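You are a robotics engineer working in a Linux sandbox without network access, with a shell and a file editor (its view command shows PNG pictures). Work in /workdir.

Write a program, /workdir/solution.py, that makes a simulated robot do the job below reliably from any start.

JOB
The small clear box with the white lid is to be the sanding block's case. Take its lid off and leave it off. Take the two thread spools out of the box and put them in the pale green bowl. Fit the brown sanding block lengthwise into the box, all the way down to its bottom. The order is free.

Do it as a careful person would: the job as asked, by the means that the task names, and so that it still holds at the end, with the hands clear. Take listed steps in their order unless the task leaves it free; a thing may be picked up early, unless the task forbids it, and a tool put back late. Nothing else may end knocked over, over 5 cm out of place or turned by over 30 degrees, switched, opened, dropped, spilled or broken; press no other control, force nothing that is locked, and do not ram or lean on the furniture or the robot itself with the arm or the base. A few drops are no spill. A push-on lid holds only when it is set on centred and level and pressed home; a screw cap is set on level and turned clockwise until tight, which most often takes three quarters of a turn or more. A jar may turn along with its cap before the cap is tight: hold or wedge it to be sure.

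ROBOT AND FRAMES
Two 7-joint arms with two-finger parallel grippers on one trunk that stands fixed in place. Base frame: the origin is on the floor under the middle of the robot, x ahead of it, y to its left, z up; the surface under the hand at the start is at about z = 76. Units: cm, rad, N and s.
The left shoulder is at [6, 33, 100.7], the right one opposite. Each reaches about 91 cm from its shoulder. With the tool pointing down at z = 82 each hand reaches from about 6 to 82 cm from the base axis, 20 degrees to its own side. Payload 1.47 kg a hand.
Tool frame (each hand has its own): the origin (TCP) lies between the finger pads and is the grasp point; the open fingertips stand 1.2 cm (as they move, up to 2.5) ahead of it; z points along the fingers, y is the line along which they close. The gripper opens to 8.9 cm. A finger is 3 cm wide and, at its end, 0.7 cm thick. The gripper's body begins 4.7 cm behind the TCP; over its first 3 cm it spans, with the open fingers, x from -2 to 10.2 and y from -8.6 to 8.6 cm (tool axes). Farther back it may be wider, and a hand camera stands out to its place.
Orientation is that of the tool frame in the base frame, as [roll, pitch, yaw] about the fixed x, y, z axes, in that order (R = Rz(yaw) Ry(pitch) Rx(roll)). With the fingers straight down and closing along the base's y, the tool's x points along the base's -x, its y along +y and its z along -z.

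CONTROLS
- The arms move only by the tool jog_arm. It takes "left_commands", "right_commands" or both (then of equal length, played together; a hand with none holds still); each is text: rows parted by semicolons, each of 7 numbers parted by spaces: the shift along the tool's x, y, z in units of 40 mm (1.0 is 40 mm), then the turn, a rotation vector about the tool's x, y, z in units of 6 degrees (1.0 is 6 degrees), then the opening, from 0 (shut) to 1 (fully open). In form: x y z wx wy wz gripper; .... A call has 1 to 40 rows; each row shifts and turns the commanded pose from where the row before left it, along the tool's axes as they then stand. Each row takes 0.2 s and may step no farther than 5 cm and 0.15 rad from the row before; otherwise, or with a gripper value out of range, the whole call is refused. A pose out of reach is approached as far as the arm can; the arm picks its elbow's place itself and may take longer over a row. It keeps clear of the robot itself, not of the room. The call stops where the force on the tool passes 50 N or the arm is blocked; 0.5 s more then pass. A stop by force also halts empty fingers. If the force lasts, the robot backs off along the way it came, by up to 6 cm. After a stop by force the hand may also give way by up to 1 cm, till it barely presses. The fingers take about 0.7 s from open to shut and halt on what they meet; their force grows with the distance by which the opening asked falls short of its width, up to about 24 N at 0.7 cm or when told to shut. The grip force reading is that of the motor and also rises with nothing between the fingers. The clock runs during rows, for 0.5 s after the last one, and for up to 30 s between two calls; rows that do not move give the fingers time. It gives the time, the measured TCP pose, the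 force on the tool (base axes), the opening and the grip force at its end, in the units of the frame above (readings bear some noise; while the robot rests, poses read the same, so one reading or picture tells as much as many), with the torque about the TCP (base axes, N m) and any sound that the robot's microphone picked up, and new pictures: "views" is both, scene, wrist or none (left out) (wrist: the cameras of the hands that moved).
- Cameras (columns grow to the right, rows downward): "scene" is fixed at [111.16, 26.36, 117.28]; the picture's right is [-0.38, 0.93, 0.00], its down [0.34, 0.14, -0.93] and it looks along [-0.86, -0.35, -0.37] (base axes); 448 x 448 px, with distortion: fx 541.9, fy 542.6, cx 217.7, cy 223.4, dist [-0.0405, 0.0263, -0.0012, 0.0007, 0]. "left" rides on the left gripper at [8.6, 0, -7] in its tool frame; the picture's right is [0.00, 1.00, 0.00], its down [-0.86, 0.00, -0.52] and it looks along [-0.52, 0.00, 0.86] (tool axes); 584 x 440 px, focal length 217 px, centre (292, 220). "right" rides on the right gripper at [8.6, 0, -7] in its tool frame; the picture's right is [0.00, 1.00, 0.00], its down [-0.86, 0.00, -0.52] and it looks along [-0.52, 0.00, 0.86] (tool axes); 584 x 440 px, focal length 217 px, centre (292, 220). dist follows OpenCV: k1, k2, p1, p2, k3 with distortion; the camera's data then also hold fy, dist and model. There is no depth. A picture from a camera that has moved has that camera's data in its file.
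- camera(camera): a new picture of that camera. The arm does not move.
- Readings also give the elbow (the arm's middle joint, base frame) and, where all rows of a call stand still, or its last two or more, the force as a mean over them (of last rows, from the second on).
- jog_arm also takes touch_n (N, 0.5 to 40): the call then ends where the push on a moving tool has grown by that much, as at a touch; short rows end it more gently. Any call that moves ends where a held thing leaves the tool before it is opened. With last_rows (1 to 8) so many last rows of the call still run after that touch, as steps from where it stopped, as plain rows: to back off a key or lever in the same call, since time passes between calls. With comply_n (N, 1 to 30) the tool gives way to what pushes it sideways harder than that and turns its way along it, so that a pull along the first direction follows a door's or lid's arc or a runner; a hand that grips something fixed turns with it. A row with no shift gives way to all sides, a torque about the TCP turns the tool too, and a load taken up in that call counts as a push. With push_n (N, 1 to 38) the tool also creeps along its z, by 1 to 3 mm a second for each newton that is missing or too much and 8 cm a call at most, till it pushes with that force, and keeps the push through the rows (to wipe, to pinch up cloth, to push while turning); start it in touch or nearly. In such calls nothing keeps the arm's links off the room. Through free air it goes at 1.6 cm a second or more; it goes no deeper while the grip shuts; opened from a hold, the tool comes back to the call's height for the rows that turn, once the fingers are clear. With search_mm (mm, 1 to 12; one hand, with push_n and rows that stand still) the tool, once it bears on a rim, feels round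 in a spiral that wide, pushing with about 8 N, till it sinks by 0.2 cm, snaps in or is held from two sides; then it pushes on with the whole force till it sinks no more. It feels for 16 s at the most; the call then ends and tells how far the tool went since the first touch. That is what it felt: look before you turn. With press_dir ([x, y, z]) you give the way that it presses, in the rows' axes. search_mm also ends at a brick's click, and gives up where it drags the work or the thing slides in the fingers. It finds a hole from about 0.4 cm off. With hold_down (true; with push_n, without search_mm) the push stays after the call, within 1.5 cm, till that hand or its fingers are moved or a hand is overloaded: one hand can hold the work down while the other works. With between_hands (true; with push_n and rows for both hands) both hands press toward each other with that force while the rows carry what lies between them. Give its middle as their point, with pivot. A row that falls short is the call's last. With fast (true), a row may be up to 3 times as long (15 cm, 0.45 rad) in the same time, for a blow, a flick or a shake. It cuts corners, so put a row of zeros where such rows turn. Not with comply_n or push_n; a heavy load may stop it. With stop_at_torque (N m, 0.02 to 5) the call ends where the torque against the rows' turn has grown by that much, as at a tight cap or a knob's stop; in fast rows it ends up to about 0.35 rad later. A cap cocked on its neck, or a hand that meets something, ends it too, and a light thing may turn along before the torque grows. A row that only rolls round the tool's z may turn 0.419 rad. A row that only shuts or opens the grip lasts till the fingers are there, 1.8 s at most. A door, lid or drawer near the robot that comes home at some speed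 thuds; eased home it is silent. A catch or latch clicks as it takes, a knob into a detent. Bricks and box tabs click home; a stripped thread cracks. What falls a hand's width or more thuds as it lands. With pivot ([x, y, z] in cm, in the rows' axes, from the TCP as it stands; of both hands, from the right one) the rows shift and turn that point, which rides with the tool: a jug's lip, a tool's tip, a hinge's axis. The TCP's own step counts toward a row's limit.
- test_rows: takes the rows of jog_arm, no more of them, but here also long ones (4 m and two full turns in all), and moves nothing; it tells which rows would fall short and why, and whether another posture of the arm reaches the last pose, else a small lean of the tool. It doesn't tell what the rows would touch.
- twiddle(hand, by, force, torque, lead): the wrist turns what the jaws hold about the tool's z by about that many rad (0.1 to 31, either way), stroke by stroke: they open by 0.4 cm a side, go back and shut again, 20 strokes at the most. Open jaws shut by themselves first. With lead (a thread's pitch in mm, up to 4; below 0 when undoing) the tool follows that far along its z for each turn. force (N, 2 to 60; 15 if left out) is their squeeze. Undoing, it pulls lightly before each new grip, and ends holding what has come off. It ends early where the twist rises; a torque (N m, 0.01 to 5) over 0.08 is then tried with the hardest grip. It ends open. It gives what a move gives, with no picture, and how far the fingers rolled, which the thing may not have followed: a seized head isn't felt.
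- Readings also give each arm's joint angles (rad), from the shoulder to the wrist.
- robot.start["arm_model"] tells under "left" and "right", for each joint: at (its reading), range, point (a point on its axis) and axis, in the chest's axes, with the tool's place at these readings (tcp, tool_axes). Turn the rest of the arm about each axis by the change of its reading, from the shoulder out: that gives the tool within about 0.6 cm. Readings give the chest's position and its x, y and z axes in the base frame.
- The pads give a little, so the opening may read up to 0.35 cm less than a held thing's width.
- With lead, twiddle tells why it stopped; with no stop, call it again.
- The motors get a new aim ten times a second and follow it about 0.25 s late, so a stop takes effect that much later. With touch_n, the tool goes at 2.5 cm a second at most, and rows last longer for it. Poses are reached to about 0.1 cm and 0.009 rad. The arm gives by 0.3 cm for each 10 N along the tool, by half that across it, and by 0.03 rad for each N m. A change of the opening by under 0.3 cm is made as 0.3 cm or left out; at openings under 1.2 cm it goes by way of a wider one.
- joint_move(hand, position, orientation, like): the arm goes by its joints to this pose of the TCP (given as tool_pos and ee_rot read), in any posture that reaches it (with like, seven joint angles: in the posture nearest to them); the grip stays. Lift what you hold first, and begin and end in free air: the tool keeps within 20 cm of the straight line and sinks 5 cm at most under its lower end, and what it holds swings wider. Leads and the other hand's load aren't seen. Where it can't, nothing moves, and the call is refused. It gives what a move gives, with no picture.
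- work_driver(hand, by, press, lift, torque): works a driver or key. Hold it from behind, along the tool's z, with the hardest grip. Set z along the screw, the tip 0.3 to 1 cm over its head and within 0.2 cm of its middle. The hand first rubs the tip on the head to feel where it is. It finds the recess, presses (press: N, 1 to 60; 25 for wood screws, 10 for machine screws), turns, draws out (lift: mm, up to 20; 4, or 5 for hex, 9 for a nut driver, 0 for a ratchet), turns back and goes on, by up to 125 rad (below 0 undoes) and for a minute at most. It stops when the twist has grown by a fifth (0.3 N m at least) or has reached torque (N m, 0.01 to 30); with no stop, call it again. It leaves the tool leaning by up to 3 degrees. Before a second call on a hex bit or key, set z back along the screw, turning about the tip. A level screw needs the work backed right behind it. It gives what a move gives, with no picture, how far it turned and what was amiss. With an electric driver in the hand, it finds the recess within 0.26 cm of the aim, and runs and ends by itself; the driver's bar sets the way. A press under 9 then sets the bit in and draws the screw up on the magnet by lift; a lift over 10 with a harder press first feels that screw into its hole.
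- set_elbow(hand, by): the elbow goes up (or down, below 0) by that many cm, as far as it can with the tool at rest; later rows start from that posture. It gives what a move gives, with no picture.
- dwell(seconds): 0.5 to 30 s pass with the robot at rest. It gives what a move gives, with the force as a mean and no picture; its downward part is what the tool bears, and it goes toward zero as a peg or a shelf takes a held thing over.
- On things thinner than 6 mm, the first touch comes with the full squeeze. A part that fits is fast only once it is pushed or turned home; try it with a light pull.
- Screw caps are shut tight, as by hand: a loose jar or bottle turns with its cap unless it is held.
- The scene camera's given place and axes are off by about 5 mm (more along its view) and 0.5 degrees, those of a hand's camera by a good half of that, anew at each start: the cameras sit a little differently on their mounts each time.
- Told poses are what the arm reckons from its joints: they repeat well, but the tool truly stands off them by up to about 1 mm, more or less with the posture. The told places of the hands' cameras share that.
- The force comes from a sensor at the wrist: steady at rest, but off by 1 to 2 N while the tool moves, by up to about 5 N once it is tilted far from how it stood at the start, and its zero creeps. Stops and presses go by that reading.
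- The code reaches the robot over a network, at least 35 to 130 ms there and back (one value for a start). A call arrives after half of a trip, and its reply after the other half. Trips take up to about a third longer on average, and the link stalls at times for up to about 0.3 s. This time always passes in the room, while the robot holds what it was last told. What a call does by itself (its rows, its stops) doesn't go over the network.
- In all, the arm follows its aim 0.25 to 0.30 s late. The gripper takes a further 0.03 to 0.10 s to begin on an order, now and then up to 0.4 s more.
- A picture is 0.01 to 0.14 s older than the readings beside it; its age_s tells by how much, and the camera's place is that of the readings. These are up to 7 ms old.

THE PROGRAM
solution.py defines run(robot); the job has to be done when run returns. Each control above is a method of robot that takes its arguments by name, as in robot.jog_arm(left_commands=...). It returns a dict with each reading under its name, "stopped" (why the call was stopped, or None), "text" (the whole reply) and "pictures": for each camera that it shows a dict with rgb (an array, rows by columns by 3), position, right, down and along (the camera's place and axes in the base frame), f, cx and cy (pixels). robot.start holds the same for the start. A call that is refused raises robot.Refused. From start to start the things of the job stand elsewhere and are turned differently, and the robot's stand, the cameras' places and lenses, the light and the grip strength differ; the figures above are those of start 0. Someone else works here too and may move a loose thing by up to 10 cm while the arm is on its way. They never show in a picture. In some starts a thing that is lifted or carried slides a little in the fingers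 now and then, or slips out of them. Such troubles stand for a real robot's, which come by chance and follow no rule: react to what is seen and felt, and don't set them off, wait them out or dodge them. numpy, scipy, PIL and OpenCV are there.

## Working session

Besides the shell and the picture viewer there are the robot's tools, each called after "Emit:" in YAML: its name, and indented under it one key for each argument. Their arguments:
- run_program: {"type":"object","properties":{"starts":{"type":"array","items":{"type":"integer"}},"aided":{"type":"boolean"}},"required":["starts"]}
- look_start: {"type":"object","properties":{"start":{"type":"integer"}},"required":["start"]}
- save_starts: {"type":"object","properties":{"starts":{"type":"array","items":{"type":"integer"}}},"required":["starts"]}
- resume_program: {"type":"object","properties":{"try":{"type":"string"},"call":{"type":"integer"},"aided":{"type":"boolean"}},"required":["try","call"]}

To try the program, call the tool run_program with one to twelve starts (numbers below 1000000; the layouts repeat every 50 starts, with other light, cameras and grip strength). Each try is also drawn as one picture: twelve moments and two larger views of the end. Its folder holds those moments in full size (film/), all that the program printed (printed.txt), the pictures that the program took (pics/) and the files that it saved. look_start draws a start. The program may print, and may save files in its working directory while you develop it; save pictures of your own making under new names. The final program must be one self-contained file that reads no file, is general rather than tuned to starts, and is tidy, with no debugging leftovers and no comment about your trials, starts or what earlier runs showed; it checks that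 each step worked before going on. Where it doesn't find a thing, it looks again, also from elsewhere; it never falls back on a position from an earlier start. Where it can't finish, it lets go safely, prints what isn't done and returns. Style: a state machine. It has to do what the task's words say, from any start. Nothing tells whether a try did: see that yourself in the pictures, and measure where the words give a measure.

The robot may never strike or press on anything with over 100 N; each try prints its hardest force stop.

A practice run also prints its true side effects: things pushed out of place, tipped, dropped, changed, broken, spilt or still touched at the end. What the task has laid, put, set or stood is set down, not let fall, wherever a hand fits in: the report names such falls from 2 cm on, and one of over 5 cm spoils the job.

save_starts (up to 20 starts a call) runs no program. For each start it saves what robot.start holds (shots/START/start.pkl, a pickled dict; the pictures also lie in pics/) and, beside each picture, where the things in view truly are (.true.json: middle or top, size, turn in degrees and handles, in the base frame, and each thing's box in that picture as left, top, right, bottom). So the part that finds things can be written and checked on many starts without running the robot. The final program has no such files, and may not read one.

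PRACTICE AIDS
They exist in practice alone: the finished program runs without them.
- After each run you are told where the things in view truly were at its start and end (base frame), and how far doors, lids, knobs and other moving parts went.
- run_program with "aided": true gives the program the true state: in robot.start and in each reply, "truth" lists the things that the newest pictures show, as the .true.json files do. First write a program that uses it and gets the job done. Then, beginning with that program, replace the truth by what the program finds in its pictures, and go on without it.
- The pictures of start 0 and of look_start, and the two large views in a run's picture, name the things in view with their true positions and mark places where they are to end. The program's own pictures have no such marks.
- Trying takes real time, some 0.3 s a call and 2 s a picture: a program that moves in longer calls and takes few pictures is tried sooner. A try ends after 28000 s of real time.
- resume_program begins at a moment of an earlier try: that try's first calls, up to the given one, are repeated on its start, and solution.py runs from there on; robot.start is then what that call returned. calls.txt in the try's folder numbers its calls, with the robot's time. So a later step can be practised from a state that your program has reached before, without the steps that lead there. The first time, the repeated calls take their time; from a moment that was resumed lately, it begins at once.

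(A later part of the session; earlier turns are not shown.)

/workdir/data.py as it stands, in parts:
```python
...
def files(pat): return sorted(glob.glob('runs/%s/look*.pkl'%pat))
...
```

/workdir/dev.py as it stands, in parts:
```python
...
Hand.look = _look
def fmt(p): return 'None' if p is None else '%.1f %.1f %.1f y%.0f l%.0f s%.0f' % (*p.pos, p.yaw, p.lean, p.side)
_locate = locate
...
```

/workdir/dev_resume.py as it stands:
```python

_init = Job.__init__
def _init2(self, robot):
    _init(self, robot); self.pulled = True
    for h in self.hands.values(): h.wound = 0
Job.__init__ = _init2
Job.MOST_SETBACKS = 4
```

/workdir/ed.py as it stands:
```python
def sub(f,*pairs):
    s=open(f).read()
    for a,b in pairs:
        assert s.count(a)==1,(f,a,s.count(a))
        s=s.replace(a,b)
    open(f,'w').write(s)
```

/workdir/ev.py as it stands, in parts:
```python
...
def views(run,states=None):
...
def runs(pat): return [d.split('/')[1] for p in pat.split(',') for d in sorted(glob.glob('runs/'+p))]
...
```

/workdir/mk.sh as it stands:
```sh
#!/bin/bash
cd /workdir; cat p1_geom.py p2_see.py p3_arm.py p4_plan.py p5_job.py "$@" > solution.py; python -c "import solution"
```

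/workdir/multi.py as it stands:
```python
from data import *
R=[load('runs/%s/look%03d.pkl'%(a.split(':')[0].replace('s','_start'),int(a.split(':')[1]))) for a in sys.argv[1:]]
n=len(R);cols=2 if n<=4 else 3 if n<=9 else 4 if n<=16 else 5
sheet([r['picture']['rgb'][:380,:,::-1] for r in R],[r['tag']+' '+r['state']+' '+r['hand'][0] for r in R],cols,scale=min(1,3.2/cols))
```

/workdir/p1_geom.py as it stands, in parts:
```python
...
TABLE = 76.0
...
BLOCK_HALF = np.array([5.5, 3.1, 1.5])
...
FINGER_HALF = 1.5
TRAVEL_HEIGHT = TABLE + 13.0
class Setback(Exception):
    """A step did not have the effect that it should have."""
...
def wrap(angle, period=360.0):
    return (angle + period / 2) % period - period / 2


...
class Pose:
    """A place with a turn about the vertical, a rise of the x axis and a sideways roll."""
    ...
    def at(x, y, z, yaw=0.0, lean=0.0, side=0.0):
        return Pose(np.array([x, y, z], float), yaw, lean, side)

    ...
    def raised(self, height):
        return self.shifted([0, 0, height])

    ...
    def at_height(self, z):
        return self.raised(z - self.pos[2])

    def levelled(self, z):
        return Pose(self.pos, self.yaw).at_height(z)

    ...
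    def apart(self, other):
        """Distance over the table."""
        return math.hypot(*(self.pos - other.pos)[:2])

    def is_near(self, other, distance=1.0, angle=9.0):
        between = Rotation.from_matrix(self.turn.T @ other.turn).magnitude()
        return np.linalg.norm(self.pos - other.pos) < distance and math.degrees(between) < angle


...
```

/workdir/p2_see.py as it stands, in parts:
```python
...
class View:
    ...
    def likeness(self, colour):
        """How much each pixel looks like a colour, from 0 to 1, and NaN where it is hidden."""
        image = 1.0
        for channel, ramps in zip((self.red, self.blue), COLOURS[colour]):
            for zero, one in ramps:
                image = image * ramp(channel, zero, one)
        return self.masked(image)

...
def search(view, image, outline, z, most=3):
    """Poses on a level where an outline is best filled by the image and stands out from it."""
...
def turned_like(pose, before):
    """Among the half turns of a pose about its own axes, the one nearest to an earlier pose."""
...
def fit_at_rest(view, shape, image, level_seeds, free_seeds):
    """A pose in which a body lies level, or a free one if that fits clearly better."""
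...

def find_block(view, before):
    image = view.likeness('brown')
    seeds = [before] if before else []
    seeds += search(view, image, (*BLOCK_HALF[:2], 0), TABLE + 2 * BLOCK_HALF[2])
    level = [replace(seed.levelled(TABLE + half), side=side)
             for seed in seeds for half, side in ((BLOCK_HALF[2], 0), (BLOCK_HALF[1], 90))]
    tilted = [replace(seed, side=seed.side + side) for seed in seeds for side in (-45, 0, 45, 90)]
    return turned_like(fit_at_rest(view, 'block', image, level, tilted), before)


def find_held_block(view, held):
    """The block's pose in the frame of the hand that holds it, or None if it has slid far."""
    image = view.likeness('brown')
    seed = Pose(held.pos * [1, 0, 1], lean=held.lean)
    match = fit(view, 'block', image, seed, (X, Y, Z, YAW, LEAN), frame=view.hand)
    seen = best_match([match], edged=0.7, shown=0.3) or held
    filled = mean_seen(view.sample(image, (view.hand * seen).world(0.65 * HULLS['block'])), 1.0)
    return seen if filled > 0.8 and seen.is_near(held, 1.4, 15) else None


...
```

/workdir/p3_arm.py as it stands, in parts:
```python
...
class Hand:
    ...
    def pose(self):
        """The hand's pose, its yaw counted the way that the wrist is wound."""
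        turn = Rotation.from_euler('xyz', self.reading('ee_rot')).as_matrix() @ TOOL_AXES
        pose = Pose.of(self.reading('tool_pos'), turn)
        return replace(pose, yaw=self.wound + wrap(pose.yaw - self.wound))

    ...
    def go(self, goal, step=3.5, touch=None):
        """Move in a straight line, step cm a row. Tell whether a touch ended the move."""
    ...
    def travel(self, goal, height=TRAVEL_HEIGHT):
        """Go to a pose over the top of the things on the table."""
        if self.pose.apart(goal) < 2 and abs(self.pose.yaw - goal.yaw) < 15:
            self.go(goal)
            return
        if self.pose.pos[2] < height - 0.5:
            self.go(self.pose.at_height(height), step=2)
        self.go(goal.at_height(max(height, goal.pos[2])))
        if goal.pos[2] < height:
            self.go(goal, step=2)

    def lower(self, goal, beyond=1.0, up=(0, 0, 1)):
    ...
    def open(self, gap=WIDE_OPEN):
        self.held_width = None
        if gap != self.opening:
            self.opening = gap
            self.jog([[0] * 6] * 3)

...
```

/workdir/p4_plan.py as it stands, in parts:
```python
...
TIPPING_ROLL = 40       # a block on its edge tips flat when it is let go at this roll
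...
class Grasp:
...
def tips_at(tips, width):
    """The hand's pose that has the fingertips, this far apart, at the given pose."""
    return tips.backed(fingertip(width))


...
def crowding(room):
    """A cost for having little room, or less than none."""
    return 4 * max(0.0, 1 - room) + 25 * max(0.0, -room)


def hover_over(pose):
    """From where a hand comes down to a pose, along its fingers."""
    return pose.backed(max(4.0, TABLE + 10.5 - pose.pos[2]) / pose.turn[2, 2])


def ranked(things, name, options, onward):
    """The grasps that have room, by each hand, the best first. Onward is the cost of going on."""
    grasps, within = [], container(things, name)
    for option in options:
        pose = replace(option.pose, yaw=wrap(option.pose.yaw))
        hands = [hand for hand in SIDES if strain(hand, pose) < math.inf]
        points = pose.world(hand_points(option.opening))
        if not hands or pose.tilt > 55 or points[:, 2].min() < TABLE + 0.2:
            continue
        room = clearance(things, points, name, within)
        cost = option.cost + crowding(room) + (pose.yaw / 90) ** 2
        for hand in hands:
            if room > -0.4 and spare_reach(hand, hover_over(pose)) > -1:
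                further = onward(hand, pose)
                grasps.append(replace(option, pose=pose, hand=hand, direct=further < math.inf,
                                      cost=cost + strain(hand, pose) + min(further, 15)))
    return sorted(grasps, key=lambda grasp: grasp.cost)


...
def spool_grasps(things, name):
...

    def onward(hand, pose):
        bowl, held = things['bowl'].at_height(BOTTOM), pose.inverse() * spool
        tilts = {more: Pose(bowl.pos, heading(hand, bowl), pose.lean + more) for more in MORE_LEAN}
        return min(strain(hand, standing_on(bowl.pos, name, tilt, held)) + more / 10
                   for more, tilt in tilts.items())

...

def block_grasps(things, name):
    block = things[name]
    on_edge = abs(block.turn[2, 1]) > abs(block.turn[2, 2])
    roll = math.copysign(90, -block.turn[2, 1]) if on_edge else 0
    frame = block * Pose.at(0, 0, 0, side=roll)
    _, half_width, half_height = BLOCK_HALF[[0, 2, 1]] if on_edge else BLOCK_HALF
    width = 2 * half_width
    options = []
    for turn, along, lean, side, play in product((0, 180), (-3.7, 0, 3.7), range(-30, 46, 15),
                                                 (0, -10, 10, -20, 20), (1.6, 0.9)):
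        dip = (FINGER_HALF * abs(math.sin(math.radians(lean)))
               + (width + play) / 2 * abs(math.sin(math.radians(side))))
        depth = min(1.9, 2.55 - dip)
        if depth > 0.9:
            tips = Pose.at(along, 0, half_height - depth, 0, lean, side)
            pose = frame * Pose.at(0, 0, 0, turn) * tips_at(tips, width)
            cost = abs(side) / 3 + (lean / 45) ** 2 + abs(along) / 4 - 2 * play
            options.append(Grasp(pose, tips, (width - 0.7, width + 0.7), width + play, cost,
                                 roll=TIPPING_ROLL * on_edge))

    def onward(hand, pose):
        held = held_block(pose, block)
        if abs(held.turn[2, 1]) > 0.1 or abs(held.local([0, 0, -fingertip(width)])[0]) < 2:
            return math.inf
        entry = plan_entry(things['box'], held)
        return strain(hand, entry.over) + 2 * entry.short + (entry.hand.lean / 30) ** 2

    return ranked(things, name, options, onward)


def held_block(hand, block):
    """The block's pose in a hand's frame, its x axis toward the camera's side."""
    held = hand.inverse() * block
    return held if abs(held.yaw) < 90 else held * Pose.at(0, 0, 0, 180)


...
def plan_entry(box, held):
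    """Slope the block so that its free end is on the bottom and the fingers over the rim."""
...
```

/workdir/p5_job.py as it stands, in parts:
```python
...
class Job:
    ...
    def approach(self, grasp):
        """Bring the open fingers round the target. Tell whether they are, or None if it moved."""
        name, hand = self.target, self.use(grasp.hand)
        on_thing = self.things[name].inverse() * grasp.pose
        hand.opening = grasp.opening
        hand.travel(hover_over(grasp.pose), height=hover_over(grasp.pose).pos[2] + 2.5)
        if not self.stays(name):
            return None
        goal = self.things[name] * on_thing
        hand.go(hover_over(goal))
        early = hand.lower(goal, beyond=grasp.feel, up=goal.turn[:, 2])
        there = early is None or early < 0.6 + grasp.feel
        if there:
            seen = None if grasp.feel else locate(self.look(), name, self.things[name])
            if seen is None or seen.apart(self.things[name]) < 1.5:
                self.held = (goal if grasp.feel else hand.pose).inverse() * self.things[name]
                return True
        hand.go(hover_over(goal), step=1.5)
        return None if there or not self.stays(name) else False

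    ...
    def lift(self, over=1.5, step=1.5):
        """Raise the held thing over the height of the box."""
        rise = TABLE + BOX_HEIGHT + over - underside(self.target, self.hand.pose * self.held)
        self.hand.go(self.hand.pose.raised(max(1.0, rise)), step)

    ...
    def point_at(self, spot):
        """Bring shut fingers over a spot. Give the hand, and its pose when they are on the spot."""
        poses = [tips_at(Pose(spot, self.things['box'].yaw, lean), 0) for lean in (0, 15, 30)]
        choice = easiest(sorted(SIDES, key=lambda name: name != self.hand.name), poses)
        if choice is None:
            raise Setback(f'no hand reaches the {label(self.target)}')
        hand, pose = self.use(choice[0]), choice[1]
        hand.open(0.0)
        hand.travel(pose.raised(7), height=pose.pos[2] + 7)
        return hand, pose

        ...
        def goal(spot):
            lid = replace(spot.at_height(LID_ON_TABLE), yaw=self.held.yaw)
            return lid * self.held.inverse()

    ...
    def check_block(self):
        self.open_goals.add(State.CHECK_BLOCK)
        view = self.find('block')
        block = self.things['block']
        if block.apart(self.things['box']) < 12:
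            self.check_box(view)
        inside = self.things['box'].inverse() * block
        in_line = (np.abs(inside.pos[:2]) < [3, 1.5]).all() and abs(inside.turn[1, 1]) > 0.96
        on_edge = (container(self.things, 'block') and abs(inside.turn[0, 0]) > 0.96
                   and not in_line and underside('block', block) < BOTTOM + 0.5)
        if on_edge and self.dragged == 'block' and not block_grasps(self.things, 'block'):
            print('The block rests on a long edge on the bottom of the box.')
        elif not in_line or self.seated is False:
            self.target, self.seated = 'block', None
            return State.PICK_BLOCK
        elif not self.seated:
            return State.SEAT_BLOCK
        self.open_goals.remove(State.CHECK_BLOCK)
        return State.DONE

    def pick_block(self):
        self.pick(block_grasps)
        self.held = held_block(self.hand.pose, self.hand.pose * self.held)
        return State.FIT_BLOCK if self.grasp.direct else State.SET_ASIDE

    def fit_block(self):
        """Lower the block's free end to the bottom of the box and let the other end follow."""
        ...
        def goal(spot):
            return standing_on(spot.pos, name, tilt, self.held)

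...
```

```bash
cd /workdir && cat data.py ev.py dev_slide.py dev_x.py; ls c*.py; cat c21.py; ls runs | wc -l; ls runs/*/look*.pkl | wc -l
```

```text
import pickle,glob,cv2,numpy as np,sys
from mont import mont
def load(f):
    r=pickle.load(open(f,'rb'));r['picture']['rgb']=cv2.imdecode(r.pop('png'),1);r['file']=f
    r['tag']=f.split('/')[1].replace('_start','s')+':'+f[-7:-4];return r
def files(pat): return sorted(glob.glob('runs/%s/look*.pkl'%pat))
def sheet(ims,tags,cols,out='v/a.png',scale=1):
    o=[]
    for im,t in zip(ims,tags):
        im=cv2.resize(im,None,fx=scale,fy=scale,interpolation=cv2.INTER_AREA if scale<1 else cv2.INTER_CUBIC).copy();cv2.putText(im,t,(3,12),0,0.42,(0,0,255),1);o.append(im)
    cv2.imwrite(out,mont(o,cols))
if __name__=='__main__':
    R=[load(f) for f in files(sys.argv[1])]
    if len(sys.argv)>2: R=[R[int(i)] for i in sys.argv[2:]]
    n=len(R);cols=2 if n<=4 else 3 if n<=9 else 4 if n<=16 else 5
    sheet([r['picture']['rgb'][:380,:,::-1] for r in R],[r['tag']+' '+r['state']+' '+r['hand'][0] for r in R],cols,scale=min(1,3.2/cols))
from data import *
import time
exec(open('p1_geom.py').read()+open('p2_see.py').read()+open('p4_plan.py').read())
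np.set_printoptions(precision=2,suppress=True,linewidth=200)
NAMES={'notions box':'box','lid':'lid','bead bowl':'bowl','sanding block':'block','thread spool':'spool'}
def truth(r,n):
    out=[]
    for o in r['truth']:
        if NAMES[o['name']]==n:
            z={'lid':o['foot_top_z'][1],'box':76,'bowl':76}.get(n,o['centre'][2])
            out.append(Pose.at(*o['centre'][:2],z,wrap(o['yaw'],180),o['tilt']))
    return out
def views(run,states=None):
    R=[load(f) for f in files(run)];S={}
    mk=lambda r,s:View(r['picture'],Pose.at(*r['pose']),r['gap'],s)
    edge=mk(R[0],None).table_edge
    for r in R:
        if r['state']=='CALIBRATE':
            v=mk(r,None);e=find_camera_error(v)
            if e is not None: S[r['hand']]=Sight(e,v.table_colour,edge)
    for r in R:
        if states and r['state'] not in states: continue
        r['things']={k:Pose.at(*p) for k,p in r['things'].items()};r['sight']=S.get(r['hand'])
        yield r,mk(r,r['sight'])
def runs(pat): return [d.split('/')[1] for p in pat.split(',') for d in sorted(glob.glob('runs/'+p))]
def draw(r,v,items,rows=380):
    im=r['picture']['rgb'][...,::-1].copy()
    c,_=cv2.findContours(v.hidden,cv2.RETR_LIST,cv2.CHAIN_APPROX_NONE);cv2.drawContours(im,c,-1,(255,128,0),1)
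    for hull,pose,colr in items:
        if pose is None: continue
        uv=cv2.convexHull((v.project(pose.world(HULLS[hull]))*16).astype(np.int32))
        cv2.polylines(im,[uv],True,colr,1,cv2.LINE_AA,4)
    return im[:rows]
def spool_candidates(v,c): return [x for k in (upright_spools,fallen_spools) for x in k(v,c)]
import json
def raw_views(run):
    """views of an unaided run, from its pics"""
    S={};edge=None
    for f in sorted(glob.glob('runs/%s/pics/*.png'%run)):
        if 'scene' in f or '/000_' in f: continue
        j=json.load(open(f[:-3]+'json'));pic=dict(j);pic['rgb']=cv2.imread(f)[...,::-1].copy()
        C=np.array([pic['right'],pic['down'],pic['along']]).T@np.array([[0,1,0],[-.856,0,-.517],[-.517,0,.856]])
        hand=Pose.of(np.array(pic['position'])-C@[8.6,0,-7],C@TOOL_AXES);h=f.split('_')[-1]
        v=View(pic,hand,8.88,S.get(h))
        if edge is None: edge=v.table_edge
        elif h not in S:
            e=find_camera_error(v)
            if e is not None: S[h]=Sight(e,v.table_colour,edge)
        yield dict(picture=pic,tag=f.split('/')[-1][:5]),v

# shallow grips, to practise with a block that has slid
_grip = Hand.grip
def _shallow(self, least, most):
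    if DEV['state'] == 'PICK_BLOCK' and DEV.setdefault('slides', [(1.2, 30), (0.6, 10)]):
        d, a = DEV['slides'].pop(0); print('shallow', d, 'lean', round(self.pose.lean), 'n%d' % DEV['n'])
        self.go((self.pose.backed(-2) * Pose.at(0, 0, 0, lean=math.copysign(a, DEV['job'].held.pos[0]))).backed(2).raised(d))
    _grip(self, least, most)
Hand.grip = _shallow
Job.MOST_SETBACKS = 11

def run(robot):
    job = Job(robot); DEV['job'] = job
    for h in job.hands.values(): h.wound = 0
    r = job.hands['right']; r.opening = 0.0
    print(fmt(r.pose), r.gap, r.reading('ft_force'), r.reading('wrist_torque'), robot.start.get('stopped'))
    def see():
        v = r.look(); print(r.gap, [(o['centre'], o['yaw'], o['tilt']) for o in v.truth if o['name'] == 'lid'], r.reading('ft_force'), r.reading('wrist_torque'))
    see()
    for g in (1.3, 2.0, 3.0, 4.0):
        r.open(g); see()
c1.py
c10.py
c11.py
c12.py
c13.py
c14.py
c15.py
c16.py
c17.py
c18.py
c19.py
c2.py
c20.py
c21.py
c3.py
c4.py
c5.py
c6.py
c7.py
c8.py
c9.py
clut.py
crop.py
from ev import *
import re
from multiprocessing import Pool
def one(run):
    out=[]
    try: H=[l for l in open(f'runs/{run}/trace.txt') if l.startswith('  held')]
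    except OSError: return out
    try: V=[(r,v) for r,v in views(run,['FIT_BLOCK']) if r['held']]
    except Exception as e: return out
    if len(H)!=len(V): return out
    for k,(l,(r,v)) in enumerate(zip(H,V)):
        a=[float(x) for x in re.findall(r'-?\d+\.?\d*',l.split('->')[0])]
        if len(a)!=6: continue
        held=Pose.at(*a);image=v.likeness('brown')
        m=fit(v,'block',image,Pose(held.pos*[1,0,1],lean=held.lean),(X,Y,Z,YAW,LEAN),frame=v.hand)
        grid=np.array(list(product(np.linspace(-.9,.9,7),(-.6,0,.6),(-.7,.7))))*BLOCK_HALF
        s=v.sample(image,(v.hand*held).world(grid))
        out.append((run,k,a[0],a[4],m.edged,m.filled,m.shown,np.linalg.norm(m.pose.pos-held.pos),m.pose.lean-held.lean,mean_seen(s),np.isfinite(s).mean()))
    return out
if __name__=='__main__':
    with Pool(2) as p: R=sum(p.map(one,runs('02*,03*')),[])
    print(len(R))
    A=np.array([x[4:] for x in R]);print(np.percentile(A,[10,50,90],axis=0))
    for x in R:
        if x[4]<.85 or x[7]>.8 or abs(x[8])>6 or x[9]<.9: print(x[0],x[1],' '.join('%.2f'%y for y in x[2:]))
147
5185
```

```bash
cd /workdir && python multi.py 045s119:20 045s119:23 045s119:24 045s119:25 045s119:26 045s119:27 045s119:31 045s119:34 045s119:41
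```

```text
(no output)
```

View /workdir/v/a.png

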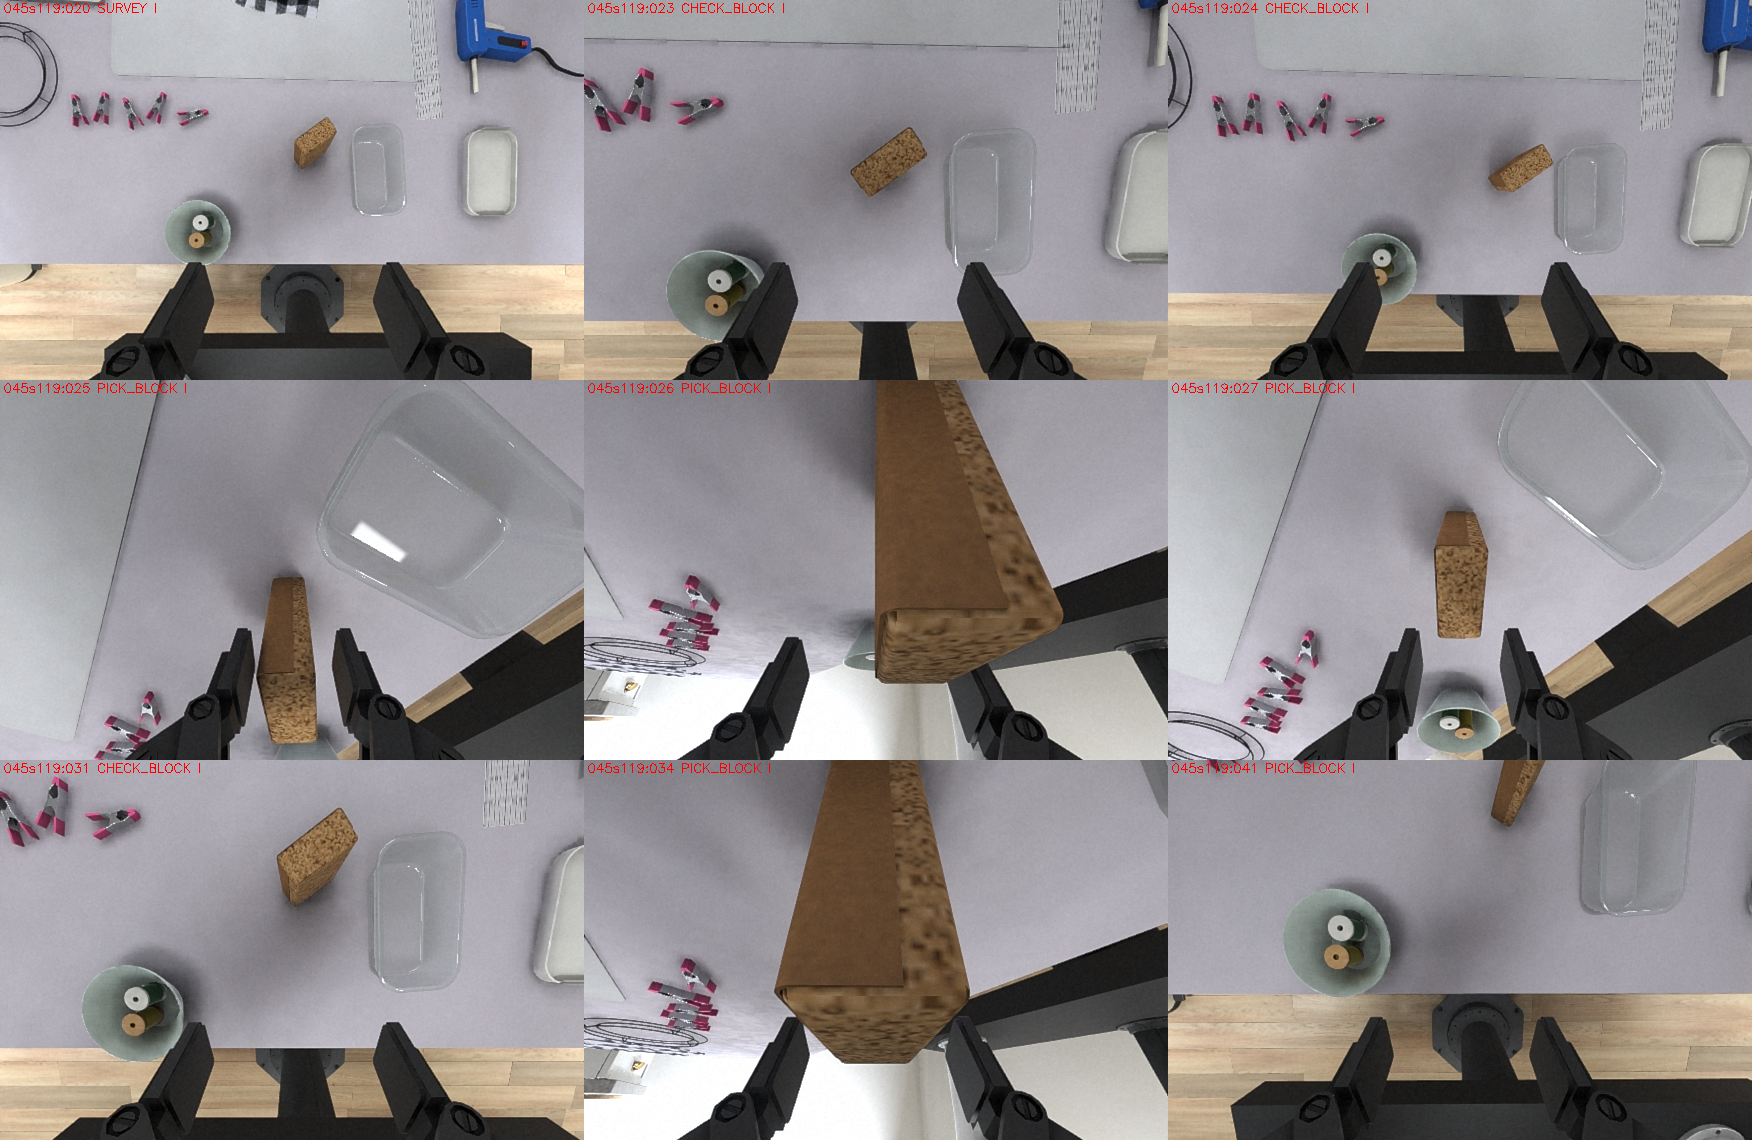

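```bash
cd /workdir && cp p2_see.py keep/p2_before_standing.py && python - <<'E'
from ed import sub
sub('p2_see.py',('''    image = view.likeness('brown')
    seeds = [before] if before else []
    seeds += search(view, image, (*BLOCK_HALF[:2], 0), TABLE + 2 * BLOCK_HALF[2])
    level = [replace(seed.levelled(TABLE + half), side=side)
             for seed in seeds for half, side in ((BLOCK_HALF[2], 0), (BLOCK_HALF[1], 90))]
    tilted = [replace(seed, side=seed.side + side) for seed in seeds for side in (-45, 0, 45, 90)]
    return turned_like(fit_at_rest(view, 'block', image, level, tilted), before)
''','''    """The block, whether it lies flat or on an edge, stands on end or leans on something."""
    image = view.likeness('brown')
    seeds = [before] if before else []
    seeds += search(view, image, (*BLOCK_HALF[:2], 0), TABLE + 2 * BLOCK_HALF[2])
    level = [replace(seed.levelled(TABLE + half), lean=lean, side=side)
             for seed in seeds for half, lean, side in zip(BLOCK_HALF, (90, 0, 0), (0, 90, 0))]
    upright = [Pose(spot.pos, yaw, 90) for yaw in range(0, 180, 45)
               for spot in search(view, image, (4, 4, 4), TABLE + BLOCK_HALF[0], most=2)]
    tilted = [replace(seed, side=seed.side + side) for seed in seeds for side in (-45, 0, 45, 90)]
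    return turned_like(fit_at_rest(view, 'block', image, level + upright, tilted + upright), before)
'''))
E
cat > c22.py <<'E'
from ev import *
ims=[];tags=[]
for r,v in views('045_start119'):
    n=int(r['tag'][-3:])
    if n<20: continue
    t=time.time();p=find_block(v,None);dt=time.time()-t
    print(n,r['state'],None if p is None else (p.pos,round(p.yaw),round(p.lean),round(p.side)),'%.2f'%dt)
E
python c22.py
```

```text
20 SURVEY (array([57.35,  2.4 , 81.5 ]), 41, 90, 0) 0.14
21 CHECK_LID (array([57.27,  2.37, 81.5 ]), 36, 90, 0) 0.15
22 CHECK_SPOOLS None 0.07
23 CHECK_BLOCK (array([57.17,  2.33, 81.5 ]), 36, 90, 0) 0.13
24 CHECK_BLOCK (array([57.33,  2.39, 81.5 ]), 33, 90, 0) 0.11
25 PICK_BLOCK (array([57.25,  2.41, 81.5 ]), 37, 90, 0) 0.17
26 PICK_BLOCK (array([57.19,  2.3 , 81.5 ]), 36, 90, 0) 0.17
27 PICK_BLOCK (array([57.27,  2.32, 81.5 ]), 38, 90, 0) 0.17
28 SURVEY (array([57.85,  2.24, 81.5 ]), 41, 90, 0) 0.12
29 CHECK_LID (array([57.84,  2.16, 81.5 ]), 36, 90, 0) 0.14
30 CHECK_SPOOLS None 0.07
31 CHECK_BLOCK (array([57.84,  2.14, 81.5 ]), 39, 90, 0) 0.15
32 CHECK_BLOCK (array([57.78,  2.09, 81.5 ]), 34, 90, 0) 0.11
33 PICK_BLOCK (array([57.81,  2.23, 81.5 ]), 37, 90, 0) 0.18
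34 PICK_BLOCK (array([57.79,  2.08, 81.5 ]), 37, 90, 0) 0.19
35 PICK_BLOCK (array([57.88,  2.09, 81.5 ]), 38, 90, 0) 0.14
36 PICK_BLOCK (array([59.48,  2.87, 81.5 ]), 60, 90, 0) 0.17
37 PICK_BLOCK (array([59.42,  2.79, 81.5 ]), 60, 90, 0) 0.30
38 PICK_BLOCK (array([59.56,  2.64, 81.5 ]), 59, 90, 0) 0.11
39 PICK_BLOCK (array([59.51,  2.77, 81.5 ]), 59, 90, 0) 0.18
40 PICK_BLOCK (array([59.48,  2.82, 81.5 ]), 61, 90, 0) 0.19
41 PICK_BLOCK None 0.17
42 PICK_BLOCK (array([59.65,  2.72, 81.5 ]), 57, 90, 0) 0.14
43 DRAG_CLEAR (array([62.74,  4.19, 81.5 ]), 81, 90, 0) 0.13
44 DRAG_CLEAR (array([62.53,  4.04, 81.5 ]), 76, 90, 0) 0.11
45 DRAG_CLEAR (array([62.55,  4.14, 81.5 ]), 74, 90, 0) 0.12
46 DRAG_CLEAR (array([62.52,  3.98, 81.5 ]), 77, 90, 0) 0.12
47 SURVEY (array([65.11,  3.77, 79.1 ]), -12, 0, 90) 0.15
48 CHECK_LID (array([62.74,  4.19, 81.5 ]), 81, 90, 0) 0.13
49 CHECK_SPOOLS None 0.07
50 CHECK_BLOCK (array([62.52,  4.02, 81.5 ]), 76, 90, 0) 0.12
51 CHECK_BLOCK (array([62.53,  4.14, 81.5 ]), 74, 90, 0) 0.09
52 CHECK_BLOCK (array([62.54,  3.99, 81.5 ]), 77, 90, 0) 0.09
```

```bash
cd /workdir && cat > c23.py <<'E'
from ev import *
from multiprocessing import Pool
import re
src=open('keep/p2_before_standing.py').read()
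old=src[src.index('def find_block'):src.index('def find_held_block')].replace('def find_block','def old_block');exec(old)
def f(p): return 'None' if p is None else '%.1f %.1f %.1f y%.0f l%.0f s%.0f'%(*p.pos,p.yaw,p.lean,p.side)
def one(run):
    out=[];n=0
    try:
        for r,v in views(run,['SURVEY','CHECK_BLOCK','PICK_BLOCK']):
            if r['held']: continue
            b=r['things'].get('block');p=find_block(v,b);q=old_block(v,b);n+=1
            if (p is None)!=(q is None) or (p and not p.is_near(q,0.5,6)):
                T=[(o['centre'],o['tilt']) for o in r['truth'] if o['name']=='sanding block']
                out.append(f"{r['tag']} {r['state']} new {f(p)} old {f(q)} {T}")
    except Exception as e: out.append(run+' ERR '+repr(e)[:50])
    return n,out
if __name__=='__main__':
    cv2.setNumThreads(1)
    with Pool(2) as p: R=p.map(one,[r for r in runs('02*,03*,040*,041*,042*') if files(r)],1)
    print(sum(n for n,_ in R))
    for n,o in R:
        for l in o: print(l)
E
time python c23.py
```

```text
990
real	2m28.703s
user	4m44.867s
sys	0m3.788s
```

```bash
cd /workdir && python - <<'E'
from ed import sub
sub('p4_plan.py',('''def block_grasps(things, name):
    block = things[name]
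    on_edge = abs(block.turn[2, 1]) > abs(block.turn[2, 2])
    roll = math.copysign(90, -block.turn[2, 1]) if on_edge else 0
    frame = block * Pose.at(0, 0, 0, side=roll)
    _, half_width, half_height = BLOCK_HALF[[0, 2, 1]] if on_edge else BLOCK_HALF
    width = 2 * half_width
    options = []
    for turn, along, lean, side, play in product((0, 180), (-3.7, 0, 3.7), range(-30, 46, 15),
                                                 (0, -10, 10, -20, 20), (1.6, 0.9)):
''','''def is_upright(block):
    return abs(block.turn[2, 0]) > 0.8


def block_grasps(things, name):
    block = things[name]
    rolls, places, leans = [0], (-3.7, 0, 3.7), range(-30, 46, 15)
    on_edge = abs(block.turn[2, 1]) > abs(block.turn[2, 2]) and not is_upright(block)
    if on_edge:
        rolls = [math.copysign(90, -block.turn[2, 1])]
    elif is_upright(block):
        rolls, places, leans = (0, 180), [-3.7], range(30, 91, 15)
    _, half_width, half_height = BLOCK_HALF[[0, 2, 1]] if on_edge else BLOCK_HALF
    width = 2 * half_width
    frames = [block * Pose.at(0, 0, 0, side=roll) * Pose.at(0, 0, 0, turn)
              for roll, turn in product(rolls, (0, 180))]
    options = []
    for frame, along, lean, side, play in product(frames, places, leans, (0, -10, 10, -20, 20),
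                                                  (1.6, 0.9)):
'''),
('''            pose = frame * Pose.at(0, 0, 0, turn) * tips_at(tips, width)
            cost = abs(side) / 3 + (lean / 45) ** 2 + abs(along) / 4 - 2 * play
            options.append(Grasp(pose, tips, (width - 0.7, width + 0.7), width + play, cost,
                                 roll=TIPPING_ROLL * on_edge))
''','''            cost = abs(side) / 3 + (lean / 45) ** 2 + abs(along) / 4 - 2 * play
            options.append(Grasp(frame * tips_at(tips, width), replace(tips, lean=min(lean, 60)),
                                 (width - 0.7, width + 0.7), width + play, cost,
                                 roll=TIPPING_ROLL * on_edge))
'''),
('''    return held if abs(held.yaw) < 90 else held * Pose.at(0, 0, 0, 180)
''','''    held = held if abs(held.yaw) < 90 else held * Pose.at(0, 0, 0, 180)
    return replace(held, lean=wrap(held.lean + 30, 180) - 30)
'''))
sub('p3_arm.py',('''        """Go to a pose over the top of the things on the table."""
        if self.pose.apart(goal) < 2 and abs(self.pose.yaw - goal.yaw) < 15:
            self.go(goal)
            return
''','''        """Go to a pose over the top of the things on the table, and come down with care."""
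        if self.pose.apart(goal) < 2 and abs(self.pose.yaw - goal.yaw) < 15:
            height = min(height, self.pose.pos[2])
'''),
('''        if goal.pos[2] < height:
            self.go(goal, step=2)
''','''        if goal.pos[2] < height - 0.2 and self.go(goal, step=0.5, touch=6):
            raise Setback(f'the {self.name} hand met something')
'''))
sub('p5_job.py',('''height=hover_over(grasp.pose).pos[2] + 2.5)''','''height=hover_over(grasp.pose).pos[2] + 4)'''))
E
cat > c24.py <<'E'
from ev import *
def f(p): return 'None' if p is None else '%.1f %.1f %.1f y%.0f l%.0f s%.0f'%(*p.pos,p.yaw,p.lean,p.side)
things=dict(box=Pose.at(53,-9.4,76,4),bowl=Pose.at(42,23,76))
for b in [Pose.at(57.3,2.4,81.5,36,90),Pose.at(57.3,2.4,81.5,90,90),Pose.at(70,8,81.5,0,-90),Pose.at(72,0,81.5,90,-90),Pose.at(40,0,81.5,120,90),Pose.at(55,-9.4,81.9,4,90),Pose.at(53,-9.4,81.9,80,90),Pose.at(55,-9.4,81.7,4,60),Pose.at(51,-9.4,81.7,4,-60),Pose.at(64,-9,81.5,0,90),Pose.at(42,-9,81.5,0,90)]:
    things['block']=b;t=time.time();G=block_grasps(things,'block');print(f(b),len(G),'%.2f'%(time.time()-t))
    for g in G[:2]:
        h=held_block(g.pose,b);e=plan_entry(things['box'],h)
        print('    ',g.hand,f(g.pose),'%.1f'%g.cost,g.direct,'held',f(h),'entry',f(e.hand),e.way,'%.1f'%e.short)
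E
python c24.py
```

```text
57.3 2.4 81.5 y36 l90 s0 16 0.01
     left 58.3 3.2 87.0 y36 l-30 s-0 0.4 True held 1.6 0.0 -5.4 y0 l-60 s-0 entry 49.6 -9.6 85.0 y4 l25 s0 1 0.0
     left 56.1 1.5 86.7 y-144 l-45 s-0 1.4 True held 2.6 -0.0 -4.7 y0 l-45 s0 entry 49.8 -9.6 84.7 y4 l12 s0 1 0.0
57.3 2.4 81.5 y90 l90 s0 26 0.02
     left 57.3 3.9 86.7 y90 l-45 s-0 -0.1 True held 2.6 0.0 -4.7 y0 l-45 s0 entry 49.8 -9.6 84.7 y4 l12 s-0 1 0.0
     right 57.3 0.9 86.7 y-90 l-45 s-0 -0.1 True held 2.6 0.0 -4.7 y0 l-45 s-0 entry 49.8 -9.6 84.7 y4 l12 s0 1 0.0
70.0 8.0 81.5 y0 l-90 s0 2 0.00
     left 70.5 8.0 87.3 y0 l-0 s0 6.0 True held -0.5 0.0 -5.8 y-0 l-90 s0 entry 49.0 -9.7 84.6 y4 l54 s0 1 0.0
     left 70.5 8.0 87.3 y0 l-0 s0 7.4 True held -0.5 0.0 -5.8 y-0 l-90 s0 entry 49.0 -9.7 84.6 y4 l54 s0 1 0.0
72.0 0.0 81.5 y90 l-90 s0 8 0.01
     right 72.0 -1.5 86.7 y-90 l-45 s0 -0.1 True held 2.6 0.0 -4.7 y-0 l-45 s0 entry 49.8 -9.6 84.7 y4 l12 s-0 1 0.0
     left 72.0 1.5 86.7 y90 l-45 s0 -0.1 True held 2.6 0.0 -4.7 y-0 l-45 s0 entry 49.8 -9.6 84.7 y4 l12 s-0 1 0.0
40.0 0.0 81.5 y120 l90 s0 22 0.01
     right 40.7 -1.3 86.7 y-60 l-45 s-0 -0.7 True held 2.6 -0.0 -4.7 y0 l-45 s-0 entry 49.8 -9.6 84.7 y4 l12 s0 1 0.0
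     left 40.6 -1.1 87.0 y-60 l-30 s-0 0.6 True held 1.6 0.0 -5.4 y0 l-60 s-0 entry 49.6 -9.6 85.0 y4 l25 s0 1 0.0
55.0 -9.4 81.9 y4 l90 s0 14 0.01
     right 55.9 -9.3 87.6 y4 l-15 s-0 2.2 True held 0.6 -0.0 -5.7 y0 l-75 s0 entry 49.3 -9.7 84.9 y4 l39 s-0 1 0.0
     left 53.5 -9.5 87.1 y-176 l-45 s-0 2.7 True held 2.6 -0.0 -4.7 y0 l-45 s0 entry 49.8 -9.6 84.7 y4 l12 s-0 1 0.0
53.0 -9.4 81.9 y80 l90 s0 28 0.02
     left 53.3 -8.0 87.1 y80 l-45 s-0 -0.3 True held 2.6 0.0 -4.7 y0 l-45 s0 entry 49.8 -9.6 84.7 y4 l12 s0 1 0.0
     right 53.3 -8.0 87.1 y80 l-45 s-0 -0.3 True held 2.6 0.0 -4.7 y0 l-45 s0 entry 49.8 -9.6 84.7 y4 l12 s0 1 0.0
55.0 -9.4 81.7 y4 l60 s0 2 0.00
     left 55.5 -9.7 86.9 y-167 l-30 s-5 20.0 False held 3.0 0.1 -4.2 y-5 l-30 s9 entry 50.0 -9.3 84.5 y9 l1 s-9 1 0.0
     left 55.6 -9.7 86.8 y-167 l-30 s-5 21.4 False held 3.0 0.1 -4.2 y-5 l-30 s9 entry 50.0 -9.3 84.5 y9 l1 s-9 1 0.0
51.0 -9.4 81.7 y4 l-60 s0 28 0.01
     right 49.9 -9.5 86.5 y4 l-30 s0 -1.8 True held 3.4 0.0 -3.7 y-0 l-30 s-0 entry 50.2 -9.6 84.6 y4 l-4 s0 1 0.0
     left 49.7 -9.5 86.9 y4 l-15 s0 -1.1 True held 2.6 0.0 -4.7 y-0 l-45 s-0 entry 49.8 -9.6 84.7 y4 l12 s-0 1 0.0
64.0 -9.0 81.5 y0 l90 s0 2 0.00
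     right 64.5 -9.0 87.3 y0 l-0 s-0 5.0 True held -0.5 0.0 -5.8 y0 l-90 s0 entry 49.0 -9.7 84.6 y4 l54 s-0 1 0.0
     right 64.5 -9.0 87.3 y0 l-0 s-0 6.4 True held -0.5 0.0 -5.8 y0 l-90 s0 entry 49.0 -9.7 84.6 y4 l54 s-0 1 0.0
42.0 -9.0 81.5 y0 l90 s0 22 0.02
     right 43.5 -9.0 86.7 y0 l-45 s-0 -1.1 True held 2.6 0.0 -4.7 y0 l-45 s0 entry 49.8 -9.6 84.7 y4 l12 s-0 1 0.0
     left 43.3 -9.0 87.0 y0 l-30 s-0 0.2 True held 1.6 0.0 -5.4 y0 l-60 s0 entry 49.6 -9.6 85.0 y4 l25 s-0 1 0.0
```

```bash
cd /workdir && python - <<'E'
from ed import sub
s=open('p4_plan.py').read()
a=s.index('def is_upright');b=s.index('    def onward(hand, pose):\n        held = held_block')
s=s[:a]+'''def is_upright(block):
    return abs(block.turn[2, 0]) > 0.8


def block_grasps(things, name):
    block = things[name]
    rolls, holds = [0], product((-3.7, 0, 3.7), range(-30, 46, 15), (0, -10, 10, -20, 20))
    on_edge = abs(block.turn[2, 1]) > abs(block.turn[2, 2]) and not is_upright(block)
    if on_edge:
        rolls = [math.copysign(90, -block.turn[2, 1])]
    elif is_upright(block):
        rolls = (0, 180)
        holds = [(math.copysign(3.7, -lean), lean, 0) for lean in (-75, -60, -45, 45, 60, 75, 90)]
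    _, half_width, half_height = BLOCK_HALF[[0, 2, 1]] if on_edge else BLOCK_HALF
    width = 2 * half_width
    options = []
    for roll, turn, (along, lean, side), play in product(rolls, (0, 180), holds, (1.6, 0.9)):
        dip = (FINGER_HALF * abs(math.sin(math.radians(lean)))
               + (width + play) / 2 * abs(math.sin(math.radians(side))))
        depth = min(1.9, 2.55 - dip)
        if depth > 0.9:
            tips = Pose.at(along, 0, half_height - depth, 0, lean, side)
            pose = block * Pose.at(0, 0, 0, side=roll) * Pose.at(0, 0, 0, turn) * tips
            rest = tips if -30 <= lean <= 60 else replace(tips, lean=wrap(lean - 90, 180))
            cost = abs(side) / 3 + (pose.lean / 45) ** 2 + abs(along) / 4 - 2 * play
            options.append(Grasp(tips_at(pose, width), rest, (width - 0.7, width + 0.7),
                                 width + play, cost, roll=TIPPING_ROLL * on_edge))

'''+s[b:]
open('p4_plan.py','w').write(s)
sub('p4_plan.py',('wrap(held.lean + 30, 180) - 30','wrap(held.lean + 7, 180) - 7'),
('''        cost = option.cost + crowding(room) + (pose.yaw / 90) ** 2
''','''        cost = option.cost + crowding(room) + (pose.yaw / 90) ** 2 + max(0, -30 - pose.lean) / 5
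'''))
sub('p5_job.py',('''        hand.travel(pose.raised(7), height=pose.pos[2] + 7)
''','''        hand.travel(pose.at_height(max(pose.pos[2] + 4, TRAVEL_HEIGHT + 1.5)))
'''),
('''        elif not in_line or self.seated is False:''','''        elif not in_line or is_upright(block) or self.seated is False:'''),
('''        self.held = held_block(self.hand.pose, self.hand.pose * self.held)
''','''        self.held = held_block(self.hand.pose, self.hand.pose * self.held)
        if is_upright(self.things['block']):
            self.lift(over=3)
'''))
E
python c24.py; ./mk.sh dev.py dev_resume.py; cat callof.sh; grep -n "23[3-7]\.[0-9] s" runs/045_start119/calls.txt
```

```text
57.3 2.4 81.5 y36 l90 s0 32 0.03
     left 58.3 3.2 87.0 y36 l-30 s-0 -1.0 True held 1.6 0.0 -5.4 y0 l-60 s-0 entry 49.6 -9.6 85.0 y4 l25 s0 1 0.0
     right 56.1 1.5 86.7 y36 l45 s0 -1.0 True held -2.6 0.0 -4.7 y-0 l45 s-0 entry 56.2 -9.2 84.7 y4 l-12 s0 -1 0.0
57.3 2.4 81.5 y90 l90 s0 44 0.03
     right 57.3 1.1 87.0 y-90 l-30 s-0 -0.1 True held 1.6 0.0 -5.4 y0 l-60 s-0 entry 49.6 -9.6 85.0 y4 l25 s0 1 0.0
     left 57.3 3.7 87.0 y90 l-30 s-0 -0.1 True held 1.6 0.0 -5.4 y0 l-60 s0 entry 49.6 -9.6 85.0 y4 l25 s-0 1 0.0
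70.0 8.0 81.5 y0 l-90 s0 14 0.01
     right 68.5 8.0 86.7 y0 l45 s0 -1.1 True held -2.6 0.0 -4.7 y0 l45 s-0 entry 56.2 -9.2 84.7 y4 l-12 s0 -1 0.0
     right 68.7 8.0 87.0 y0 l30 s0 -0.7 True held -1.6 0.0 -5.4 y0 l60 s-0 entry 56.4 -9.2 85.0 y4 l-25 s0 -1 0.0
72.0 0.0 81.5 y90 l-90 s0 16 0.02
     right 72.0 -1.5 86.7 y90 l45 s0 -0.1 True held -2.6 0.0 -4.7 y0 l45 s-0 entry 56.2 -9.2 84.7 y4 l-12 s0 -1 0.0
     left 72.0 1.3 87.0 y90 l-30 s0 0.4 True held 1.6 0.0 -5.4 y-0 l-60 s0 entry 49.6 -9.6 85.0 y4 l25 s-0 1 0.0
40.0 0.0 81.5 y120 l90 s0 40 0.03
     left 40.6 -1.1 87.0 y-60 l-30 s-0 -0.7 True held 1.6 0.0 -5.4 y0 l-60 s-0 entry 49.6 -9.6 85.0 y4 l25 s0 1 0.0
     right 40.6 -1.1 87.0 y-60 l-30 s-0 -0.7 True held 1.6 0.0 -5.4 y0 l-60 s-0 entry 49.6 -9.6 85.0 y4 l25 s0 1 0.0
55.0 -9.4 81.9 y4 l90 s0 26 0.02
     right 53.5 -9.5 87.1 y4 l45 s0 -1.1 True held -2.6 0.0 -4.7 y-0 l45 s0 entry 56.2 -9.2 84.7 y4 l-12 s-0 -1 0.0
     right 53.7 -9.5 87.4 y4 l30 s0 -0.7 True held -1.6 0.0 -5.4 y-0 l60 s0 entry 56.4 -9.2 85.0 y4 l-25 s-0 -1 0.0
53.0 -9.4 81.9 y80 l90 s0 48 0.03
     left 53.2 -8.1 87.4 y80 l-30 s-0 -0.3 True held 1.6 0.0 -5.4 y0 l-60 s0 entry 49.6 -9.6 85.0 y4 l25 s-0 1 0.0
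     right 53.2 -8.1 87.4 y80 l-30 s-0 -0.3 True held 1.6 0.0 -5.4 y0 l-60 s0 entry 49.6 -9.6 85.0 y4 l25 s-0 1 0.0
55.0 -9.4 81.7 y4 l60 s0 10 0.01
     right 56.3 -9.3 86.9 y4 l15 s0 -2.0 True held -2.6 0.0 -4.7 y-0 l45 s0 entry 56.2 -9.2 84.7 y4 l-12 s0 -1 0.0
     right 56.6 -9.3 87.1 y4 l-0 s0 -1.1 True held -1.6 0.0 -5.4 y-0 l60 s0 entry 56.4 -9.2 85.0 y4 l-25 s0 -1 0.0
51.0 -9.4 81.7 y4 l-60 s0 30 0.02
     left 49.7 -9.5 86.9 y4 l-15 s0 -2.0 True held 2.6 -0.0 -4.7 y-0 l-45 s-0 entry 49.8 -9.6 84.7 y4 l12 s-0 1 0.0
     right 49.7 -9.5 86.9 y4 l-15 s0 -2.0 True held 2.6 -0.0 -4.7 y-0 l-45 s-0 entry 49.8 -9.6 84.7 y4 l12 s-0 1 0.0
64.0 -9.0 81.5 y0 l90 s0 14 0.01
     right 62.5 -9.0 86.7 y0 l45 s0 -1.1 True held -2.6 0.0 -4.7 y-0 l45 s0 entry 56.2 -9.2 84.7 y4 l-12 s0 -1 0.0
     right 62.7 -9.0 87.0 y0 l30 s0 -0.7 True held -1.6 0.0 -5.4 y-0 l60 s0 entry 56.4 -9.2 85.0 y4 l-25 s0 -1 0.0
42.0 -9.0 81.5 y0 l90 s0 38 0.03
     left 43.3 -9.0 87.0 y0 l-30 s-0 -1.1 True held 1.6 0.0 -5.4 y0 l-60 s0 entry 49.6 -9.6 85.0 y4 l25 s-0 1 0.0
     right 43.3 -9.0 87.0 y0 l-30 s-0 -1.1 True held 1.6 0.0 -5.4 y0 l-60 s0 entry 49.6 -9.6 85.0 y4 l25 s-0 1 0.0
#!/bin/bash
# callof.sh RUN LOOKINDEX : call number of a look
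grep camera runs/$1/calls.txt | sed -n "$(($2+1))p"
126:126 233.6 s jog_arm
127:127 235.0 s jog_arm
128:128 237.2 s jog_arm
129:129 237.3 s camera
```

Emit:
resume_program:
  try: "045_start119"
  call: 128
  aided: true

```text
start 119: the program ran to its end; ended at 387 s after 83 calls; force stops 0; side effects: none; picture: runs/046_start119/film.png
truly, at the start (base frame, cm): notions box middle [53.0, -10.0, 79.0], turned 0.0 degrees; thread spool middle [50.0, -10.0, 78.5], turned -90.0 degrees; bead bowl middle [41.8, 23.1, 78.6], turned -18.0 degrees; thread spool middle [56.0, -10.0, 78.5], turned -90.0 degrees; sanding block middle [61.0, 3.4, 77.5], turned -119.0 degrees; lid middle [53.0, -10.0, 81.9], turned 0.0 degrees; spring clamp middle [64.3, 25.5, 76.5], turned -75.0 degrees; fifth clamp jaw middle [65.5, 26.2, 76.5], turned to -0.0 degrees (shut 0.0, open 34.0); spring clamp middle [66.3, 32.0, 76.5], turned -24.0 degrees; glue stick middle [72.3, -29.9, 77.4], slid to 0.0 (shut 0.0, open 6.0); fourth clamp jaw middle [66.5, 33.3, 76.5], turned to -0.0 degrees (shut 0.0, open 34.0); spring clamp middle [65.6, 37.3, 76.5], turned 22.0 degrees; third clamp jaw middle [64.8, 38.4, 76.5], turned to -0.0 degrees (shut 0.0, open 34.0)
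truly, at the end (base frame, cm): notions box middle [53.4, -9.7, 79.0], turned 4.0 degrees; thread spool middle [40.5, 23.6, 78.5], turned -115.0 degrees; bead bowl middle [41.8, 23.1, 78.6], turned -18.0 degrees; thread spool middle [43.7, 22.8, 78.5], turned -25.0 degrees; sanding block middle [53.4, -9.7, 78.6], turned -176.0 degrees; lid middle [53.4, -33.4, 76.8], turned 1.0 degrees; first clamp jaw middle [65.4, 49.1, 76.5], turned to -0.0 degrees (shut 0.0, open 34.0); spring clamp middle [66.0, 47.8, 76.5], turned 10.0 degrees; second clamp jaw middle [66.2, 44.3, 76.5], turned to -0.0 degrees (shut 0.0, open 34.0); spring clamp middle [66.2, 42.9, 76.5], turned -12.0 degrees; third clamp jaw middle [64.8, 38.4, 76.5], turned to -0.0 degrees (shut 0.0, open 34.0); spring clamp middle [65.6, 37.3, 76.5], turned 22.0 degrees; fourth clamp jaw middle [66.5, 33.3, 76.5], turned to -0.0 degrees (shut 0.0, open 34.0); spring clamp middle [66.3, 32.0, 76.5], turned -24.0 degrees; spring clamp middle [64.3, 25.5, 76.5], turned -75.0 degrees; fifth clamp jaw middle [65.5, 26.2, 76.5], turned to -0.0 degrees (shut 0.0, open 34.0)
truly, parts that move: fifth clamp jaw turns from 0 (shut) to 34 (open) degrees: -0 at the start, -0 to -0 on the way, -0 at the end; glue stick slides from 0 (shut) to 60 (open) mm: 0 at the start, 0 to 0 on the way, 0 at the end; fourth clamp jaw turns from 0 (shut) to 34 (open) degrees: -0 at the start, -0 to -0 on the way, -0 at the end; third clamp jaw turns from 0 (shut) to 34 (open) degrees: -0 at the start, -0 to -0 on the way, -0 at the end; first clamp jaw turns from 0 (shut) to 34 (open) degrees: -0 at the start, -0 to -0 on the way, -0 at the end; second clamp jaw turns from 0 (shut) to 34 (open) degrees: -0 at the start, -0 to -0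 on the way, -0 at the end
aside block planned
Done: the lid off the box; both spools in the bowl; the block down in the box
looks 20 cpu 8 press [0.51, 1.24, 0.5]
```

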